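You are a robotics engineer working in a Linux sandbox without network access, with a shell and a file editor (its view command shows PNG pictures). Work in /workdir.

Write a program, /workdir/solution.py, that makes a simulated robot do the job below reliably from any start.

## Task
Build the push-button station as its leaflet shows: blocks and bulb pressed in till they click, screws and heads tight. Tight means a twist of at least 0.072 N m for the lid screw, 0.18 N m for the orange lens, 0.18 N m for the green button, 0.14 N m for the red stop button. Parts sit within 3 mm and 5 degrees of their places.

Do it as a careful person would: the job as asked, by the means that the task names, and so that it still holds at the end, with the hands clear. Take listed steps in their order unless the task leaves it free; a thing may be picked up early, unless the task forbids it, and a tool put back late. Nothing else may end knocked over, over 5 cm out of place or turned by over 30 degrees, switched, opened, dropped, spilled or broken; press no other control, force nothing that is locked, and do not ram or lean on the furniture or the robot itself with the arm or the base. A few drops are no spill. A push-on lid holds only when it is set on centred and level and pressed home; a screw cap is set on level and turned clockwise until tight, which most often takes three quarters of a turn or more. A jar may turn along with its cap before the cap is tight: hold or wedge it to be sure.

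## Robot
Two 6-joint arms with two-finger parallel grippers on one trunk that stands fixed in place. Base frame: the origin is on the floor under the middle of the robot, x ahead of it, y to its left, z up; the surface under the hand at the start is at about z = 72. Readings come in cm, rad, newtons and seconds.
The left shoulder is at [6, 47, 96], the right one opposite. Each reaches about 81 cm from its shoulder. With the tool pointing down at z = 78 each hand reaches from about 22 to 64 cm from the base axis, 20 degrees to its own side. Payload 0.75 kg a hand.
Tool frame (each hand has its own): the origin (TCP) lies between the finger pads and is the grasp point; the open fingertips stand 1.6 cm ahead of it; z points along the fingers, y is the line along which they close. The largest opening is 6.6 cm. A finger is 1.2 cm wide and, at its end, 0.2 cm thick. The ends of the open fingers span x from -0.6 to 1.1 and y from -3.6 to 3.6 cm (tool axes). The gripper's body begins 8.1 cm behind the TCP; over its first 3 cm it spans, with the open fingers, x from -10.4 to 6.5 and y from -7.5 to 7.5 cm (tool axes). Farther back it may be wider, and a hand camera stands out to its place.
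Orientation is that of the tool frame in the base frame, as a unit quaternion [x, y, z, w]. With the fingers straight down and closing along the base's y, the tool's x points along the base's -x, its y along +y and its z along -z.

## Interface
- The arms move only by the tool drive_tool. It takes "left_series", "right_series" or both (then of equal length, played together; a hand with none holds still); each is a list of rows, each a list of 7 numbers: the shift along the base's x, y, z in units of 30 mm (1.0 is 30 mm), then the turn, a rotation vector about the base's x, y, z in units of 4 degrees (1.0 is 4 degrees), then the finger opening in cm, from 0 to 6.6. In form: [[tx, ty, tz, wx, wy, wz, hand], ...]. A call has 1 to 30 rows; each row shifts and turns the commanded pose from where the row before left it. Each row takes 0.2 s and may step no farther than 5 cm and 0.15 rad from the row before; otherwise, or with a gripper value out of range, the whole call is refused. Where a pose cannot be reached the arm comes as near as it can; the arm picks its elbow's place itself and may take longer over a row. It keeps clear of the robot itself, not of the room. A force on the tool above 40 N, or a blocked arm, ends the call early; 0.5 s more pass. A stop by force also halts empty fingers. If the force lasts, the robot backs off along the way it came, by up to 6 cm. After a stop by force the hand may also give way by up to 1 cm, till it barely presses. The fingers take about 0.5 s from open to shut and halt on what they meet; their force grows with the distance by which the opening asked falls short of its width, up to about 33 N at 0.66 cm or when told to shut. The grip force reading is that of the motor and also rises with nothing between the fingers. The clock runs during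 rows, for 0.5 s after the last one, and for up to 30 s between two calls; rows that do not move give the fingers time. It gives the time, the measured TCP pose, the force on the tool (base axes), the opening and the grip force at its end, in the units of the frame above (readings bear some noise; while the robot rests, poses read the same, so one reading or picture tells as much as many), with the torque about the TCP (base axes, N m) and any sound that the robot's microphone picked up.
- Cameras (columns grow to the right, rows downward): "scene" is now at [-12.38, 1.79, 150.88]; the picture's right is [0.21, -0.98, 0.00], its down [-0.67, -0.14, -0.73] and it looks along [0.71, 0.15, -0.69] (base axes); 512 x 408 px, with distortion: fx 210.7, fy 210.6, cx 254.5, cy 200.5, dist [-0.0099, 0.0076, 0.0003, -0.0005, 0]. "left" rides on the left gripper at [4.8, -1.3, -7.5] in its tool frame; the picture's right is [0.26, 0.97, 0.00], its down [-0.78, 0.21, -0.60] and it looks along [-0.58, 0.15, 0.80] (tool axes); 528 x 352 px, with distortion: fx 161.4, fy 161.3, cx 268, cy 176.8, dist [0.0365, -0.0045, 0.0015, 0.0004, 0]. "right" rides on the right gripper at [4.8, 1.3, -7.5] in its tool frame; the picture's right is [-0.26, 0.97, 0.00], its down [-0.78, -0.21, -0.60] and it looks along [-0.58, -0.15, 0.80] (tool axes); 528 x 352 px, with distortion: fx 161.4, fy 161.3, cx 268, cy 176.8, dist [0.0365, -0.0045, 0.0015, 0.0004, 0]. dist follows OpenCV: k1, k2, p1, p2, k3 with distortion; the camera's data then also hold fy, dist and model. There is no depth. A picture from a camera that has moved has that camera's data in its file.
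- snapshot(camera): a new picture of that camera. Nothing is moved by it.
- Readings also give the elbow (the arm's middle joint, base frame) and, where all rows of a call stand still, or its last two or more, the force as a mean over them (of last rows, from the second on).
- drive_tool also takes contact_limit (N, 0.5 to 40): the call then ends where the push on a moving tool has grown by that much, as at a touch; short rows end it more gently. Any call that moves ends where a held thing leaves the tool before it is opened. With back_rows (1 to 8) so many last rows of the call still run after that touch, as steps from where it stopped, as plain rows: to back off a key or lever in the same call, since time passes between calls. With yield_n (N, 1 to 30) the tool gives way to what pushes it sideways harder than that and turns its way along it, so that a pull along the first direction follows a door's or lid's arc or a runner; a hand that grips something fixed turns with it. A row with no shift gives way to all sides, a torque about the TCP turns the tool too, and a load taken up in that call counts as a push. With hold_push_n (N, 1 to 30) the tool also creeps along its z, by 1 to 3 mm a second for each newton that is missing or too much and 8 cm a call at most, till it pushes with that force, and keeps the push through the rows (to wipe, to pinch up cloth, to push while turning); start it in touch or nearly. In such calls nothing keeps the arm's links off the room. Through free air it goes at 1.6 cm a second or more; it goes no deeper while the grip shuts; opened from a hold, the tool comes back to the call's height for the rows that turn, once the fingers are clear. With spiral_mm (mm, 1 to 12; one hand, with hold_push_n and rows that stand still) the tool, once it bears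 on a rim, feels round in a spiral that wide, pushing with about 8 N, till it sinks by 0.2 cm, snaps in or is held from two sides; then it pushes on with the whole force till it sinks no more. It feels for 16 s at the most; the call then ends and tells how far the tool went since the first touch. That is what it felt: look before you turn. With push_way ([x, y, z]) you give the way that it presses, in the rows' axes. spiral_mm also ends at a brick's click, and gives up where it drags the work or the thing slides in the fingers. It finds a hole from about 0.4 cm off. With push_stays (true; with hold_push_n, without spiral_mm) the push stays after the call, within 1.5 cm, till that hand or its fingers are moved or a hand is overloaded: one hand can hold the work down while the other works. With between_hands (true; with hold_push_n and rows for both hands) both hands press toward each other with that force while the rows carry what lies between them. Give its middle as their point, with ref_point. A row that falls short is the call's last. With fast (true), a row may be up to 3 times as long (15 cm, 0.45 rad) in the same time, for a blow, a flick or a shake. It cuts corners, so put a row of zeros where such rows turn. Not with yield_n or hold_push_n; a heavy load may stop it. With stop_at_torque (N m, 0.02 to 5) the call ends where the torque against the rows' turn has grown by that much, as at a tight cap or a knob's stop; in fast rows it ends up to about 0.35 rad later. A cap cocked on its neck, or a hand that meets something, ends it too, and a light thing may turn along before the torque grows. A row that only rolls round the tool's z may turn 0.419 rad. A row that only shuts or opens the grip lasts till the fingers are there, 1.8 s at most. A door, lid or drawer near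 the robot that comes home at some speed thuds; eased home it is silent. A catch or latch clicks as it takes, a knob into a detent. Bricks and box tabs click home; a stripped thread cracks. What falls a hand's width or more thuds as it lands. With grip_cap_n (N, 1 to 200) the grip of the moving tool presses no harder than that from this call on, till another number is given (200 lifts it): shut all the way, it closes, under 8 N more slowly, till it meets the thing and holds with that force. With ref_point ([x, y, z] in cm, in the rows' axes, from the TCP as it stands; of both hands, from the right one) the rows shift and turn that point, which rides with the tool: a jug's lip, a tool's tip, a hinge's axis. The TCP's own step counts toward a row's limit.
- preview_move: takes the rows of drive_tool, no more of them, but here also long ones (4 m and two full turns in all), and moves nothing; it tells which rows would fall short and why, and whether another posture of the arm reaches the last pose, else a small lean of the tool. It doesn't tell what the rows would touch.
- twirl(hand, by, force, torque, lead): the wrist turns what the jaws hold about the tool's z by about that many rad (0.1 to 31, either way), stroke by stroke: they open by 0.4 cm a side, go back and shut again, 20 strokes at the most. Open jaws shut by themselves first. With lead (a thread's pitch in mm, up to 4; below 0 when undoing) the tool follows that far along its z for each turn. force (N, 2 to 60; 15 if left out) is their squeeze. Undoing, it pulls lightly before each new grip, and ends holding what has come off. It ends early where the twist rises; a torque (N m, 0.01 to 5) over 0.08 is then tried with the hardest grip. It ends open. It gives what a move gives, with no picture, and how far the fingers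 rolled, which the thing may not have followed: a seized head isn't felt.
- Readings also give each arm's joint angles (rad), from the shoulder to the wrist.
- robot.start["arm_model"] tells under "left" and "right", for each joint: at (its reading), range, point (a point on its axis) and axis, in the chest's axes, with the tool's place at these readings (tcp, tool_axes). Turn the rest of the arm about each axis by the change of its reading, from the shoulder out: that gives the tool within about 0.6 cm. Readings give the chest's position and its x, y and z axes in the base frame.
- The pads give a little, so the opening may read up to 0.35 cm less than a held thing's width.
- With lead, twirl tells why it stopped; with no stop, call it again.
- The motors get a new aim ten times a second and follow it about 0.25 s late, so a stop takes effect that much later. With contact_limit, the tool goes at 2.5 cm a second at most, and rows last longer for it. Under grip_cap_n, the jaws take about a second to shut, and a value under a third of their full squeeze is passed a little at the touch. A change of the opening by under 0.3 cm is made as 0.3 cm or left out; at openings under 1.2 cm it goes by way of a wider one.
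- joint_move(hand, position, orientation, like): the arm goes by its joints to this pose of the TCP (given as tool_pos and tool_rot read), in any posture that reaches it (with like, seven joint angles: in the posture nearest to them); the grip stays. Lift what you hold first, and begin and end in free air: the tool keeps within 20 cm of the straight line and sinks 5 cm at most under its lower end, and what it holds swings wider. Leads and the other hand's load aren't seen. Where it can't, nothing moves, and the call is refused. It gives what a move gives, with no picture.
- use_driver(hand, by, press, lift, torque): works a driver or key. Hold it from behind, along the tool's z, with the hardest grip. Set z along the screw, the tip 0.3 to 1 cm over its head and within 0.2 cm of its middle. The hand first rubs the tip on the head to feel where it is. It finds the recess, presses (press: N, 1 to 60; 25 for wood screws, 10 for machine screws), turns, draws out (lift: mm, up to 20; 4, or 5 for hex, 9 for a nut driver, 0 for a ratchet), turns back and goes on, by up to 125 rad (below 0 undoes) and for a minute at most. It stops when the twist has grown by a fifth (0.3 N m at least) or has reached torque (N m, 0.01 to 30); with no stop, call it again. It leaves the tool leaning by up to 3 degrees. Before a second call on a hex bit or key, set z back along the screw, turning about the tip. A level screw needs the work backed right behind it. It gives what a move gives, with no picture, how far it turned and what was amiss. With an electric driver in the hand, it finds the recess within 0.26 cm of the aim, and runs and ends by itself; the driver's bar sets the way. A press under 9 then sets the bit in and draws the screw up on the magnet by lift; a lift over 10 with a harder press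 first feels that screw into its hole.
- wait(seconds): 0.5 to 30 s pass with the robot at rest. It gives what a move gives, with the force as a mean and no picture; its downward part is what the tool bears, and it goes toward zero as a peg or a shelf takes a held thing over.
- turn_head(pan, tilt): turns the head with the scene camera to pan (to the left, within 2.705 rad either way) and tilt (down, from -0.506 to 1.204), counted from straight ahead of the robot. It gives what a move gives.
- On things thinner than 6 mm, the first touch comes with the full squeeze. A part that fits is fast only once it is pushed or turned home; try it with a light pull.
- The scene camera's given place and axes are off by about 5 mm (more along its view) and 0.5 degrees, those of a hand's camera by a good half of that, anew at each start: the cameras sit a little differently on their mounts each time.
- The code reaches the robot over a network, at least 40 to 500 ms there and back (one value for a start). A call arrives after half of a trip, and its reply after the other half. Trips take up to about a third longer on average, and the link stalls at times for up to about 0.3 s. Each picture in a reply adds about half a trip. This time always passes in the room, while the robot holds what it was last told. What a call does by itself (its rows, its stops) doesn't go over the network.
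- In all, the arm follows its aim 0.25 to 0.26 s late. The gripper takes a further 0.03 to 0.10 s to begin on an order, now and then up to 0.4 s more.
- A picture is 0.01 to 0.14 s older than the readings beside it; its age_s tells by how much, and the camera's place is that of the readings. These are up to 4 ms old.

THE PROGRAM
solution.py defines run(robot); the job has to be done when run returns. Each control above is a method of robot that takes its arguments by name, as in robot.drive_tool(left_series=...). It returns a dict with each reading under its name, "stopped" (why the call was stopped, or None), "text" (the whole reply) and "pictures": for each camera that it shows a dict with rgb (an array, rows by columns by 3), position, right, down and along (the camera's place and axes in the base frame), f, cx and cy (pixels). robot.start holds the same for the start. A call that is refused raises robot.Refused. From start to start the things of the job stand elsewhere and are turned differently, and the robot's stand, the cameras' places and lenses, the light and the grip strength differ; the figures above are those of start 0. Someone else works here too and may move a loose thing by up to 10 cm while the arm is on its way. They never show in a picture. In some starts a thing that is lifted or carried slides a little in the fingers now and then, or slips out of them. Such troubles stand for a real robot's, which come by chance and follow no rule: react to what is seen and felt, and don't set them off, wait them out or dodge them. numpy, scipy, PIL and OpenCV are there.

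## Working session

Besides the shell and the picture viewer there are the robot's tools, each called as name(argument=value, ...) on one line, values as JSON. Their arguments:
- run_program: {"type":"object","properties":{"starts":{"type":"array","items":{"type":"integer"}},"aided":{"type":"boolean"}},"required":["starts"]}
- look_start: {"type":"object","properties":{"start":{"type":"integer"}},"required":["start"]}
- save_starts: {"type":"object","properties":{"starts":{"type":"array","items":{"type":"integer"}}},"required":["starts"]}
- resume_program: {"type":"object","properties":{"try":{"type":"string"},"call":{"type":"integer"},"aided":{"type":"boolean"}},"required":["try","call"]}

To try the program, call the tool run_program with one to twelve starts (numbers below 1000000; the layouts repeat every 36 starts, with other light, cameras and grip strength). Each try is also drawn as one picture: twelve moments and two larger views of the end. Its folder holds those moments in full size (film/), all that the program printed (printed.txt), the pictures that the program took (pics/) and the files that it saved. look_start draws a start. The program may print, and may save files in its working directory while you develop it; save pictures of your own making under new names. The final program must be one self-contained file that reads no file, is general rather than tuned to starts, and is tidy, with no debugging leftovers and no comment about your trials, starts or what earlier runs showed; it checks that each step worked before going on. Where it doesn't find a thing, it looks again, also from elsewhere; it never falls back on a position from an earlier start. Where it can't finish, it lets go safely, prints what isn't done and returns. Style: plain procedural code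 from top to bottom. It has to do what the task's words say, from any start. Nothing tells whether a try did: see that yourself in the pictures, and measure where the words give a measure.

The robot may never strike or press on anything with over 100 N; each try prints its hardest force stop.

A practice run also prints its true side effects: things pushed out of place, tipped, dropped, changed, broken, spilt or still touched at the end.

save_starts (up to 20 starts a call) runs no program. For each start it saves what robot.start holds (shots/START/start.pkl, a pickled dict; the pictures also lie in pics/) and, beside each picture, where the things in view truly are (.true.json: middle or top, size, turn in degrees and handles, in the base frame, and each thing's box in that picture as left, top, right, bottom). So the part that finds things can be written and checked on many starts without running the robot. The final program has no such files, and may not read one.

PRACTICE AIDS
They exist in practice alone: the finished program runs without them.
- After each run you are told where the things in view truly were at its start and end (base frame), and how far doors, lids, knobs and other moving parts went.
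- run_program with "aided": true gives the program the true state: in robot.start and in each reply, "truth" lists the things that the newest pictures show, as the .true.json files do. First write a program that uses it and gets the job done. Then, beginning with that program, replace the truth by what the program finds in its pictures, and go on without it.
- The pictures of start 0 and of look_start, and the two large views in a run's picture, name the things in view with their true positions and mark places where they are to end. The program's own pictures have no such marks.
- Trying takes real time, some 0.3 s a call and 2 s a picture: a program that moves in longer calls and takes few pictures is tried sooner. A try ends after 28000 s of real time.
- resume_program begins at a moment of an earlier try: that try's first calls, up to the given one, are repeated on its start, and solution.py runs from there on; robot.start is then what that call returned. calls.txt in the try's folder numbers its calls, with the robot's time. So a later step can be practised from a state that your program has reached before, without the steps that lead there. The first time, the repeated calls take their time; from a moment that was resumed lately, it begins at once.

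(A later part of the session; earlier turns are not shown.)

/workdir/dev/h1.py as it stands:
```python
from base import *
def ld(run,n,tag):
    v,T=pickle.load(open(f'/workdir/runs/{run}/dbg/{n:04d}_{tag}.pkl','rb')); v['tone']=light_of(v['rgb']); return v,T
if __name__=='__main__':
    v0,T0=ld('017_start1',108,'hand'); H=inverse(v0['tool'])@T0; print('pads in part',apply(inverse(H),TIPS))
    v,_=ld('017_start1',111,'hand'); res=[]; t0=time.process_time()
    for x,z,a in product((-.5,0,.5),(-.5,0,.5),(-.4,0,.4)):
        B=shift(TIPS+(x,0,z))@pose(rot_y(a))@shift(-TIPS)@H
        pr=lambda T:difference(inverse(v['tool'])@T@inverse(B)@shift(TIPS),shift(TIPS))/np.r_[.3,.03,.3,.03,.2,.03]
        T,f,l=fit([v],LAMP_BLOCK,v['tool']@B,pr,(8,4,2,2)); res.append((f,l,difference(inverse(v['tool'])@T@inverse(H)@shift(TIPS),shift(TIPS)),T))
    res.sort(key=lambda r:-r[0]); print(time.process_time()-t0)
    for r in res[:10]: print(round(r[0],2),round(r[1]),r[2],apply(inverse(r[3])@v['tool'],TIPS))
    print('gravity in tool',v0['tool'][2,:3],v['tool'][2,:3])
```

```bash
cd /workdir; cat src/87_station* src/88_driver* src/90_run*; cat dev/devrun.py dev/ed.py dev/base.py dev/t.sh; cat solution.py
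```

```text
# ---------------------------------------------------------------- moving the station

def lane(start, end, margin):
    """The room that the case sweeps as it slides between two poses."""
    corners = filler((-5.5 - margin, 5.5 + margin), (-11.5 - margin, 11.5 + margin), (-1, 3))["solids"][0][0]
    return hull(np.vstack([apply(start, corners), apply(end, corners)]))


def within(shape, points):
    return any(((points @ planes[:, :3].T + planes[:, 3]).max(1) < 0).any() for _, planes in shape["solids"])


def in_the_way(cell, end):
    swept = lane(cell["poses"]["case"], end, 2)
    return [name for name, T in cell["poses"].items()
            if name in PARTS and name not in cell["fitted"] and within(swept, apply(T, PARTS[name]["corners"]))]


def berth(cell):
    """A free place on the board where upright hands reach all that has to be screwed on."""
    board, case = cell["poses"]["board"], cell["poses"]["case"]
    axes = np.array([(0, y, 7.5) for y in (-SCREW_SPAN, -PITCH, 0, PITCH, SCREW_SPAN)])
    fixtures = apply(board, np.vstack([corners for corners, _ in FIXTURES["solids"][1:]]))

    def cost(T):
        reach = np.min([upright_cost(arm, apply(T, axes)) for arm in cell["arms"].values()], axis=0).max()
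        return (4 * min(reach, 20) + 0.3 * len(in_the_way(cell, T)) + 0.02 * np.linalg.norm(T[:3, 3] - case[:3, 3])
                + 100 * within(lane(case, T, 1.0), fixtures))

    return min((board @ shift((x, y, 0)) for x in range(-8, 5) for y in range(-9, 10)), key=cost)


def slide_case(cell, goal):
    """Takes the case by one end and slides it to a goal."""
    start, grips = cell["poses"]["case"], grips_of(STATION)
    room = relief(cell, ["case", *cell["fitted"]])
    outward = np.where(grips[0][:, 1, 3] * grips[0][:, 1, 2] < -1, grips[2], np.inf)
    costs = np.array([holding_costs(arm, room, np.array([start, goal]), grips).sum(0) + outward for arm in cell["arms"].values()])
    if not np.isfinite(costs.min()):
        raise Setback("the case is out of reach")
    hand, best = np.unravel_index(costs.argmin(), costs.shape)
    arm, hold = list(cell["arms"].values())[hand], grips[0][best]
    make_way(cell, arm)
    travel(cell, arm, start @ hold @ shift(-7 * Z), 6.6)
    start = sight_station(cell, photograph(cell, arm))
    T = start @ hold
    align(cell, arm, T @ shift(-5 * Z), TIPS, 0.1, -T[:3, 2])
    lower(cell, arm, TIPS, apply(T, TIPS), -T[:3, 2], 0.8)
    grip(cell, arm)
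    debug("casegrip", cell, arm["hand"], costs.min(), arm["gap"], T[:3, 2], difference(tool_pose(arm), T))
    if abs(arm["gap"] - 5.8) > 0.35 or tool_pose(arm)[2, 3] > T[2, 3] + 0.7:
        raise Setback("the case was not gripped")
    command = tool_pose(arm)
    hold, slack = inverse(start) @ command, arm["aim"] - arm["q"] + bearing(arm, 5 * Z)
    for gain in (1, 0.7, 0.7, 0.7, 0.7, 0.7):
        step = difference(goal @ hold, tool_pose(arm)) * (1, 1, 0, 0, 0, 1)
        debug("slide", cell, step, arm["force"], tool_pose(arm)[2, 3] - (goal @ hold)[2, 3])
        if np.linalg.norm(step[:2]) < 0.4:
            break
        shares = np.linspace(0, gain, int(np.linalg.norm(step[:2]) / 0.5) + 3)[1:]
        send(cell, arm, [readings_for(arm, nudge(command, share * step)) + slack for share in shares])
        command = nudge(command, gain * step)
    send(cell, arm, [arm["q"] + slack - bearing(arm, 5 * Z)] * 2)
    T = tool_pose(arm)
    move_station(cell, T @ inverse(hold))
    set_fingers(cell, arm, 6.6, 3)
    shift_command(cell, arm, [-k * T[:3, 2] for k in range(1, 8)])
    view, board = photograph(cell, arm), cell["poses"]["board"]
    cell["poses"]["board"] = fit([view], BOARD, board, lying_near(board, 0.5, 1), (6, 3, 2), solids_about(cell, ["board"]))[0]
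    off = difference(sight_station(cell, view), goal)
    debug("slid", cell, off, difference(cell["poses"]["board"], board))
    if hypot(*off[:2]) > 1.5 or abs(off[5]) > radians(10):
        raise Setback("the case did not slide to its place")


def bring_near(cell, name):
    """Slides the case into easy reach, after putting aside the parts that lie on its way."""
    search(cell, survey(cell))
    cell.setdefault("home", cell["poses"][name])
    goal = berth(cell)
    cell["lane"] = lane(cell["poses"][name], goal, 2)
    debug("berth", cell, goal[:3, 3], in_the_way(cell, goal))
    for other in in_the_way(cell, goal):
        goals = [T for T, _ in resting_places(cell, relief(cell, [other]), PARTS[other])]
        put_down(cell, *fetch(cell, other, [T for T in goals if T[2, 2] > 0.9] or goals))
    slide_case(cell, goal)
    cell["lane"] = None


def put_back(cell, name):
    slide_case(cell, cell["home"])
# ---------------------------------------------------------------- the screwdriver

def pivot(turn):
    """A turn about the spot between the pads, in the tool's frame."""
    return pose(rot(turn), PADS) @ shift(-PADS)


def turn_between(a, b):
    """The least turn that takes one direction to another."""
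    return unit(np.cross(a, b) + 1e-9 * Y) * acos(np.clip(unit(a) @ unit(b), -1, 1))


def swing_driver(cell, arm, way):
    """Stands the screwdriver on its point and swings the hand round the handle, till it points a given way in the fingers."""
    for count in range(6):
        point = arm["in hand"][:3, 3]
        turn = turn_between(way, point)
        debug("slant", cell, turn, arm["in hand"][:3, 2], point, arm["gap"])
        if np.linalg.norm(turn) < (0.06 if count == 0 else 0.012 * count + 0.01):
            return
        swings = np.array([pivot(part) for part in np.linspace(0, turn + 0.03 * unit(turn), int(np.linalg.norm(turn) / 0.05) + 4)])
        arcs = np.array([standing(*spot, yaw) @ inverse(arm["in hand"]) @ swings
                         for spot in free_spots(cell, relief(cell), 2) for yaw in np.radians(range(0, 360, 15))])
        start = arcs[posture_cost(readings_for(arm, arcs)).sum(1).argmin(), 0]
        travel(cell, arm, shift(4 * Z) @ start)
        align(cell, arm, shift(Z) @ start, point, 0.3)
        lower(cell, arm, point, apply(start, point) - Z)
        start = tool_pose(arm)
        drive(cell, arm, [arm["aim"]] * 2, grip_cap_n=12)
        follow(cell, arm, readings_for(arm, start @ swings), push=-8 * Z)
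        drive(cell, arm, [arm["aim"]] * 2, grip_cap_n=200)
        debug("swung", cell, arm["force"], difference(tool_pose(arm), start @ swings[-1]))
        swung = turn_between(point, apply(inverse(tool_pose(arm)) @ start, point))
        arm["as gripped"] = arm["in hand"] = pivot(swung) @ arm["in hand"]
        lift(cell, arm, 4)
        look_at_hand(cell, arm)
    raise Setback("the screwdriver did not turn in the fingers")


def take_driver(cell):
    """Picks the screwdriver up at a slant, with the fingers toward its point."""
    name, grips = "screwdriver", grips_of(DRIVER)
    locate(cell, name)
    poses, arm = np.array(alike(DRIVER, cell["poses"][name])), cell["arms"]["right"]
    slants = np.array([turn_between(Z, inverse(G)[:3, 3])[1] for G in grips[0]])
    costs = holding_costs(arm, relief(cell, [name]), poses, grips) + np.where(slants > 0, slants, np.inf)
    if not np.isfinite(costs.min()):
        raise Setback("the screwdriver is out of reach")
    start, best = np.unravel_index(costs.argmin(), costs.shape)
    debug("drivergrip", cell, costs.min(), slants[best])
    cell["driver's rest"] = poses[start], inverse(grips[0][best])[:3, 3]
    pick(cell, name, {"arm": arm, "from": poses[start], "grip": grips[0][best], "width": grips[1][best]})
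    return arm


def driver_stroke(cell, arm, name, steps, torque, offset=(0, 0), press=10):
    """Sets the screwdriver on a screw, presses and turns it clockwise."""
    def tool_for(case, height):
        spot = apply(case, PARTS[name]["place"] + np.r_[offset, SCREW_LENGTH + height])
        return pointing(arm["hand"], spot, 0) @ pose(rot_z(-sum(steps) / 2)) @ shift(-arm["in hand"][:3, 3])

    travel(cell, arm, tool_for(cell["poses"]["case"], 4))
    T, point = tool_for(sight_station(cell, look_at_hand(cell, arm)[0]), 0), arm["in hand"][:3, 3]
    align(cell, arm, shift(0.9 * Z) @ T, point, 0.06)
    height = lower(cell, arm, point, apply(T, point) - 0.5 * Z, give=0.3) - 0.5
    debug("seton", cell, apply(tool_pose(arm), point) - apply(T, point), arm["force"], point)
    send(cell, arm, [arm["aim"] + bearing(arm, -share * press * Z) for share in (0.3, 0.6, 0.8)])
    debug("pressed", cell, apply(tool_pose(arm), point) - apply(T, point), arm["force"])
    command, start = forward(arm["hand"], arm["aim"]), arm["q"][5]
    aims = [joints_for(arm["hand"], command @ pose(rot_z(angle), point) @ shift(-point)) for angle in np.cumsum(steps)]
    stop = drive(cell, arm, aims, stop_at_torque=torque)
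    turned = abs(arm["q"][5] - start)
    debug("turned", cell, name, torque, turned, bool(stop), arm["moment"][2], arm["force"], apply(tool_pose(arm), point) - apply(T, point), spy=arm)
    lift(cell, arm, 4)
    return turned if stop and "torque" in stop else None


def put_driver_back(cell, arm):
    rest, way = cell["driver's rest"]
    swing_driver(cell, arm, way)
    put_down(cell, arm, rest)
# ---------------------------------------------------------------- the job

def list_steps():
    """The steps of the job, each as what is done and the thing that it is done to."""
    steps = []
    for name in KIT:
        steps += [(install, name)] + [(tighten, name)] * (name in THREADS) + [(bring_near, "case")] * (name == "lid")
    return steps + [(put_back, "case")]


def free_hands(cell):
    """Lays aside what the hands hold and lifts them clear."""
    for arm in cell["arms"].values():
        if arm["holds"] and arm["gap"] > 0.2:
            lift(cell, arm, 4)
            look_at_hand(cell, arm)
            lay_aside(cell, arm)
        elif tool_pose(arm)[2, 3] < BOARD_TOP + 15:
            arm["holds"] = None
            set_fingers(cell, arm, max(arm["opening"], arm["gap"] + 1), 3)
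            lift(cell, arm, 6)


def attempt(cell, action, *arguments, tries=6):
    """Does something, beginning it anew after a setback. Returns whether it worked."""
    for count in range(tries):
        try:
            if count:
                free_hands(cell)
            if count > 1 or cell["lost"]:
                search(cell, survey(cell))
                cell["lost"] = False
            action(cell, *arguments)
            return True
        except (Setback, cell["robot"].Refused) as trouble:
            print(f"Setback: {trouble}")
            debug("SETBACK", cell, trouble)
    return False


def stand_clear(cell):
    free_hands(cell)
    for arm in cell["arms"].values():
        park(cell, arm)


def new_cell(robot):
    cell = {"robot": robot, "arms": {hand: new_arm(hand) for hand in SIDE}, "poses": {}, "fitted": {}, "done": [],
            "leads": {}, "clicks": 0, "lane": None, "lost": True}
    take_readings(cell, robot.start)
    return cell


def run(robot):
    cell, steps = new_cell(robot), list_steps()
    while steps and attempt(cell, *steps[0]):
        steps.pop(0)
    if len(steps) > 1 and "home" in cell and attempt(cell, free_hands) and attempt(cell, *steps[-1]):
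        steps.pop()
    attempt(cell, stand_clear)
    for action, name in steps:
        print(f"Not done: {action.__name__.replace('_', ' ')} the {name}")
"dev harness: logs calls, keeps views"
import base
from base import *
T0=os.times().elapsed
class Spy:
    def __init__(s,robot,n=0): s._r=robot; s.Refused=robot.Refused; s.start=robot.start; s.truth={}; s.f=open('trace.txt','w'); s.n=n; s.clock=0; s.note(robot.start); s.last=robot.start
    def note(s,r):
        for t in r.get('truth',[]): s.truth[t['name']+(str(round(t['centre'][1])) if t['name']=='lid screw' else '')]=t
        s.clock=r.get('clock',s.clock)
    def __getattr__(s,name):
        def call(**kw):
            s.n+=1
            try: r=getattr(s._r,name)(**kw)
            except s.Refused as e: s.log('REFUSED',name,e); raise
            s.note(r); s.last=r
            notes=[l for l in r['text'].split('\n') if l and not l.startswith(('clock','left_','right_','chest','head pan','left joints','right joints','taken','truth'))]
            if notes or r.get('stopped'): s.log('NOTE',name,r.get('stopped'),notes)
            return r
        return call
    def log(s,*a): print(f'[{s.n} {s.clock:.0f}s]',*[round(float(x),3) if isinstance(x,(float,np.floating)) else x for x in a],file=s.f,flush=True)
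def slim(v): return {k:x for k,x in v.items() if k not in('tone','tints','open')}
def debug(tag,cell,*a,dump=None,spy=None):
    r=cell['robot']
    if spy and 'truth' in r.start:
        r.snapshot(camera=spy['hand']); spot=cell['poses'][a[0]][:3,3]
        a=(*a,[(t['centre'][2],t['yaw']-r.truth['station case']['yaw']) for t in r.last['truth'] if np.linalg.norm((t['centre']-spot)[:2])<2.5 and t['name'][-4:]==a[0][-4:]])
    if a and isinstance(a[0],dict) and 'rgb' in a[0]:
        os.makedirs('dbg',exist_ok=True); v,sh,T=a[:3]; a=a[3:]
        px=project(v,apply(T,sh['edges'][:,:3]))[0].clip(0,(528,352)); c=(px.min(0)+px.max(0))/2; h=int(np.ptp(px,axis=0).max()/2+14)
        im=draw(v,[(sh,T)],sc=max(1,round(200/h)),crop=(c,h)); im=cv2.resize(im,(360,360),interpolation=cv2.INTER_AREA)
        cv2.putText(im,f'{r.n} {tag}',(4,14),0,0.5,(0,255,255),1); cv2.imwrite(f'dbg/{r.n:04d}_{tag}.png',im)
        pickle.dump((slim(v),T),open(f'dbg/{r.n:04d}_{tag}.pkl','wb'))
    if dump: os.makedirs('dbg',exist_ok=True); pickle.dump(([slim(v) for v in dump],{k:v for k,v in cell.items() if k!='robot'},a,r.truth),open(f'dbg/{r.n:04d}_{tag}_all.pkl','wb'))
    r.log(tag,*a)
base.debug=debug
def checkpoint(cell,tag=''):
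    r=cell['robot']; os.makedirs('ck',exist_ok=True); pickle.dump({k:v for k,v in cell.items() if k!='robot'},open(f'ck/{r.n}.pkl','wb')); r.log('CHECKPOINT',tag,'cpu %.0f real %.0f'%(time.process_time(),os.times().elapsed-T0))
base.checkpoint=checkpoint
def begin(robot,ck=None):
    if robot.start['clock']>0:
        start=os.getcwd().split('_')[-1]; best=None
        for f in sorted(glob.glob(f'/workdir/runs/*_{start}/ck/*.pkl')):
            run=os.path.dirname(os.path.dirname(f)); n=int(os.path.basename(f)[:-4])
            if not os.path.exists(run+'/calls.txt'): continue
            t=[float(l.split()[1]) for l in open(run+'/calls.txt') if l.split()[0]==str(n)]
            if t and (best is None or abs(t[0]-robot.start['clock'])<=best[0]): best=(abs(t[0]-robot.start['clock']),f,n)
        cell=pickle.load(open(best[1],'rb')); cell['robot']=Spy(robot,best[2]); cell['robot'].log('RESUMED',best); return cell
    return new_cell(Spy(robot))
def whole(robot,steps=None):
    cell=begin(robot); steps=steps or list_steps(); cell.setdefault('step',0); base.print=lambda *a:None
    while cell['step']<len(steps):
        a,n=steps[cell['step']]; checkpoint(cell,f'{a.__name__} {n}')
        if not attempt(cell,a,n): print('FAILED',a.__name__,n); debug('FAILED',cell,a.__name__,n); break
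        cell['step']+=1
    attempt(cell,stand_clear); checkpoint(cell,'end'); return cell
import re,glob
def _f(a):
    fs=[f for f in sorted(glob.glob('/workdir/src/*.py')) if a in open(f).read()]; assert len(fs)==1,(a,fs); return fs[0]
def sub(a,b):
    f=_f(a); s=open(f).read(); assert s.count(a)==1,(a,s.count(a)); open(f,'w').write(s.replace(a,b))
def fn(name,new):
    f=_f('\ndef '+name+'('); s=open(f).read(); i=s.index('\ndef '+name+'(')+1; j=i+re.search(r'\n\n\n(?=\S)|\Z',s[i:]).start()
    open(f,'w').write((s[:i]+new.strip('\n')+s[j:] if new else s[:i]+s[j:].lstrip('\n')).rstrip('\n')+'\n')
import glob,os,sys,pickle,time,json
os.environ.setdefault('OPENBLAS_NUM_THREADS','1')
for _f in sorted(glob.glob(os.environ.get('SRC','/workdir/src')+'/*.py')): exec(compile(open(_f).read(),_f,'exec'))
np.set_printoptions(precision=3,suppress=True,linewidth=200)
def rawview(pic):
    rgb=pic['rgb'].astype(np.float32)
    return dict(rgb=rgb,tone=cv2.GaussianBlur(255*(rgb/255)**2.2,(0,0),0.5),lens=np.array([[pic['f'],0,pic['cx']],[0,pic['fy'],pic['cy']],[0,0,1.]]),dist=np.array(pic['dist'],float),
        camera=pose(Rotation.from_matrix(np.c_[pic['right'],pic['down'],pic['along']]).as_matrix(),pic['position']),solids=[])
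def draw(view,items,sc=2,crop=None,text='',flip=True,gamma=0.75):
    "items: (shape,T[,colour[,others]]); crop: (point3d, half)"
    im=(255*(np.clip(view['rgb'][...,::-1],0,255)/255.)**gamma).astype(np.uint8)
    o=np.zeros(2)
    if crop is not None:
        c=project(view,crop[0])[0] if len(crop[0])==3 else np.array(crop[0]); hw=np.ones(2,int)*crop[1]
        o=np.round(c-hw); im=cv2.warpAffine(im,np.float32([[1,0,-o[0]],[0,1,-o[1]]]),tuple(int(k) for k in 2*hw))
    im=cv2.resize(im,None,fx=sc,fy=sc,interpolation=cv2.INTER_CUBIC)
    for it in items:
        sh,T=it[:2]; col=it[2] if len(it)>2 else (255,255,0)
        e=sh['edges'][visible_edges(view,sh,T,it[3] if len(it)>3 else ())]
        if not len(e): continue
        for u in project(view,apply(T,e[:,:3]))[0]:
            u=((u-o)+0.5)*sc-0.5
            cv2.circle(im,(int(round(u[0]*8)),int(round(u[1]*8))),5 if sc<3 else 8,col,-1,cv2.LINE_AA,3)
    if flip and view['rgb'].shape[0]==352: im=im[::-1,::-1].copy()
    for k,t in enumerate(text.split('\n')): cv2.putText(im,t,(4,14+14*k),0,0.45,(0,255,255),1)
    return im
def grid(ims,cols,out='/workdir/v/a.png'):
    H=max(i.shape[0] for i in ims);W=max(i.shape[1] for i in ims);R=(len(ims)+cols-1)//cols
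    o=np.zeros((R*H,cols*W,3),np.uint8)
    for k,i in enumerate(ims): o[k//cols*H:k//cols*H+i.shape[0],k%cols*W:k%cols*W+i.shape[1]]=i
    cv2.imwrite(out,o)
#!/bin/bash
# t.sh run [pattern] [width]
grep -E "${2:-.}" /workdir/runs/$1/trace.txt | sed -E "s/; the commanded pose is now the measured one//g; s/stopped in row [0-9]+ \((left|right) hand\)://g; s/ +/ /g; s/\[ /[/g; s/ \]/]/g; s/([ [-])0\./\1./g; s/, ' it sank.*//; s/NOTE drive_tool (None )?//" | cut -c1-${3:-170}
import sys; sys.path.insert(0,'/workdir/dev')
from devrun import *
def run(robot):
    cell=begin(robot); name='right screw'; r=cell['robot']
    cell['poses']['screwdriver']=cell['poses']['board']@pose(rot_x(radians(87)),(9,-14.3,0.6))
    arm=take_driver(cell)
    swing_driver(cell,arm,Z)
    for t in (.08,.12,.16,.2,.3,.5):
        driver_stroke(cell,arm,name,[.08]*30,t)
    put_driver_back(cell,arm)
```

View /workdir/start0/pics/000_scene.png

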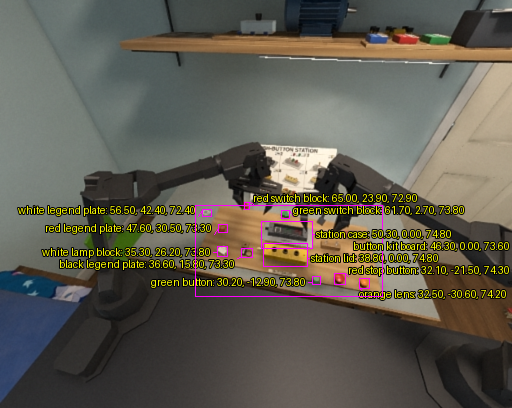

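```bash
cd /workdir; cat dev/s5.py; cat dev/m.py; ls runs | tail -20; ls shots | wc -l; dev/t.sh 033_start0 . 200 | head -80
```

```text
from h1 import *
def grey(v):
    f=v['rgb'].astype(np.float32); w=(f[...,2]-0.5*f[...,0]).clip(0)
    return {**v,'tone':cv2.GaussianBlur(np.dstack([w+10]*3),(0,0),.5),'rgb':np.uint8(np.dstack([w*2.5]*3).clip(0,255))}
ims=[]
for run,lo,hi in (('026_start0',211,290),('026_start12',246,260),('026_start9',200,250),('026_start4',200,230),('026_start6',200,230)):
    ns=[int(f.split('/')[-1][:4]) for f in sorted(glob.glob(f'/workdir/runs/{run}/dbg/*hand.pkl'))]; ns=[n for n in ns if lo<=n<=hi]; H=None
    for n in ns:
        v,T=ld(run,n,'hand'); old=inverse(v['tool'])@T
        if H is None: H=old
        g=grey(v)
        h,f=fit_in_hand(v,SCREW,H,[])
        head=apply(h,3.8*Z); res=[]
        for a in np.arange(-.3,.31,.06):
            h0=pose(rot_y(a),head)@shift(-head)@h; top=shift(3.8*Z)
            pr=lambda T:difference(inverse(v['tool'])@T@top,h0@top)/np.r_[.01,.01,.01,.03,.06,.01]
            T2,f2,l=fit([g],detail(SCREW,np.zeros(3),1.2),v['tool']@h0,pr,(3,2,2)); res.append((inverse(v['tool'])@T2,f2))
        h2,f2=best_fit(res)
        print(run[-7:],n,old[:3,3],h2[:3,3],round(f2,2))
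        ims.append(draw(g,[(SCREW,v['tool']@h2)],sc=5,crop=(apply(T,1.5*Z),18),text=str(n)))
grid(ims[:40],8)
import sys,glob,cv2,numpy as np
from base import grid
run=sys.argv[1]; lo,hi=int(sys.argv[2]),int(sys.argv[3]); tags=sys.argv[4].split(',') if len(sys.argv)>4 and sys.argv[4] else None; sz=int(sys.argv[5]) if len(sys.argv)>5 else 300
fs=[f for f in sorted(glob.glob(f'/workdir/runs/{run}/dbg/*.png')) if lo<=int(f.split('/')[-1][:4])<=hi and (not tags or f.split('_')[-1][:-4] in tags)]
grid([cv2.resize(cv2.imread(f),(sz,sz),interpolation=cv2.INTER_AREA) for f in fs[:30]],min(len(fs),1500//sz))
024_start7
025_start0
025_start1
025_start13
025_start2
025_start7
026_start0
026_start12
026_start34
026_start4
026_start6
026_start9
027_start0
027_start9
028_start0
029_start0
030_start0
031_start0
032_start0
033_start0
40
[439 775s] RESUMED (0.0, '/workdir/runs/026_start0/ck/439.pkl', 439)
[445 787s] inspect screwdriver .428 [55.272 -24.337 74.025]
[445 787s] drivergrip 1.046 .866
[448 798s] hover .748 [.056 -.041 -.031 -.006 .004 -.006]
[454 806s] grip 3.23 3.25 [.101 .02 .071 .003 .003 .001]
[456 808s] hand .59 .59 [-.01 -.057 .069 .002 -.013 .005] 3.23
[456 808s] slant [.001 .844 .] [-.756 -.002 -.655] [12.206 -.018 10.858] 3.23
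[465 824s] swung [-.6 -.35 5.39] [.172 -.018 -.17 -. -.001 .]
[467 826s] hand .578 .578 [.264 -.005 -.249 .033 .072 -.014] 3.1
[467 826s] slant [.035 .115 .] [-.092 .034 -.995] [1.834 -.563 15.919] 3.1
[476 838s] swung [-.45 -.36 8.86] [.082 .23 -.04 .003 -.001 -.]
[478 840s] hand .534 .534 [.027 .024 -.07 -.006 .012 -.012] 3.06
[478 840s] slant [.001 .002 .] [.025 . -1.] [.024 -.013 15.93] 3.06
[480 846s] hand .511 .511 [-.005 -.004 .018 -.003 .004 .003] 3.06
[480 846s] station .784 [.005 .044 .004 .005 -.001 -.001]
[489 861s] seton [-.042 .16 -.004] [-1. -.1 10.7] [.077 .019 15.949]
[490 862s] pressed [-.028 .184 .009] [.1 -.6 15.2]
[491 864s] the torque grew by the amount asked [' the torque grew by the amount asked']
[492 864s] turned right screw .08 .41 True -.03 [-1. -.7 1.8] [.019 .204 -.081] [(77.7, 10.0)]
[496 868s] hand .528 .528 [-.015 -.002 -.006 -.001 -.002 .012] 3.06
[496 868s] station .783 [.004 .034 .013 .005 -.002 -.001]
[505 884s] seton [-.011 .122 -.006] [.4 .6 8.9] [.034 .03 15.942]
[506 885s] pressed [-.022 .116 -.016] [-.5 -.8 13.8]
[507 887s] the torque grew by the amount asked [' the torque grew by the amount asked']
[508 887s] turned right screw .12 .481 True -.03 [-.4 -1.1 1.] [.028 .12 -.121] [(77.7, 6.0)]
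[512 892s] hand .527 .527 [.003 . -.014 -. -.003 -.004] 3.06
[512 892s] station .785 [.003 -.003 .007 .005 -.001 -.002]
[519 902s] seton [.005 .085 .004] [.3 .8 8.5] [-.001 .036 15.927]
[520 904s] pressed [.028 .066 -.012] [-.1 1.1 15.1]
[521 906s] the torque grew by the amount asked [' the torque grew by the amount asked']
[522 906s] turned right screw .16 .592 True -.04 [-1.6 -1.1 2.4] [.039 .087 -.113] [(77.7, -2.0)]
[526 910s] hand .515 .515 [-.015 -.003 .001 -.001 -. .007] 3.04
[526 910s] station .789 [-.009 .018 .003 .005 -.001 .001]
[535 926s] seton [.017 .037 -.018] [-1.7 -.6 9.2] [-.017 .047 15.927]
[536 927s] pressed [.058 .066 -.037] [-1.4 .3 17.1]
[537 930s] the torque grew by the amount asked [' the torque grew by the amount asked']
[538 930s] turned right screw .2 .693 True -.02 [-.4 . 3.1] [.166 .053 -.142] [(77.7, -6.0)]
[542 934s] hand .52 .52 [-.015 .007 -.01 -.005 .001 -.011] 3.04
[542 934s] station .791 [.044 -.002 .012 .005 -.002 -.001]
[549 946s] seton [.069 .003 .025] [-.5 -.2 4.8] [-.018 .129 15.918]
[550 947s] pressed [.009 -.01 -.066] [-1.5 . 13.3]
[551 951s] the torque grew by the amount asked [' the torque grew by the amount asked']
[552 951s] turned right screw .3 .88 True -.06 [-.9 -1.7 3.1] [.045 .02 -.156] [(77.7, -17.0)]
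[556 956s] hand .513 .513 [-.006 -.001 -.018 -.001 -.009 .007] 3.04
[556 956s] station .793 [-.025 -.005 .005 .005 -.002 .001]
[563 967s] seton [.003 .102 -.001] [.3 -.3 7.2] [-.151 .138 15.896]
[564 968s] pressed [-.003 .077 -.039] [-.5 -1. 15.7]
[565 973s] the torque grew by the amount asked [' the torque grew by the amount asked']
[566 973s] turned right screw .5 1.334 True -.04 [-.9 -.8 2.2] [.203 .07 -.146] [(77.7, -43.0)]
[567 975s] slant [-.006 -.876 .008] [.033 -.011 -.999] [-.151 .138 15.896] 3.04
[577 991s] swung [-.74 .24 5.63] [-.159 .019 -.549 . .008 -.001]
[579 993s] hand .323 .524 [-.532 -.067 -.42 .039 -.061 .005] 2.98
[579 993s] slant [.011 -.101 -.013] [-.695 .014 -.719] [10.664 -.261 11.101] 2.98
[589 1009s] swung [2.41 2.26 5.87] [-.258 .255 -.111 -.001 -.003 .004]
[591 1011s] hand .508 .508 [-.061 .051 -.13 -.028 -.025 -.023] 2.98
[591 1011s] slant [.006 .017 -.007] [-.774 .007 -.633] [11.809 -.136 9.696] 2.98
[594 1021s] hand .564 .564 [-.002 -.046 -.022 .038 -.004 .034] 2.98
```

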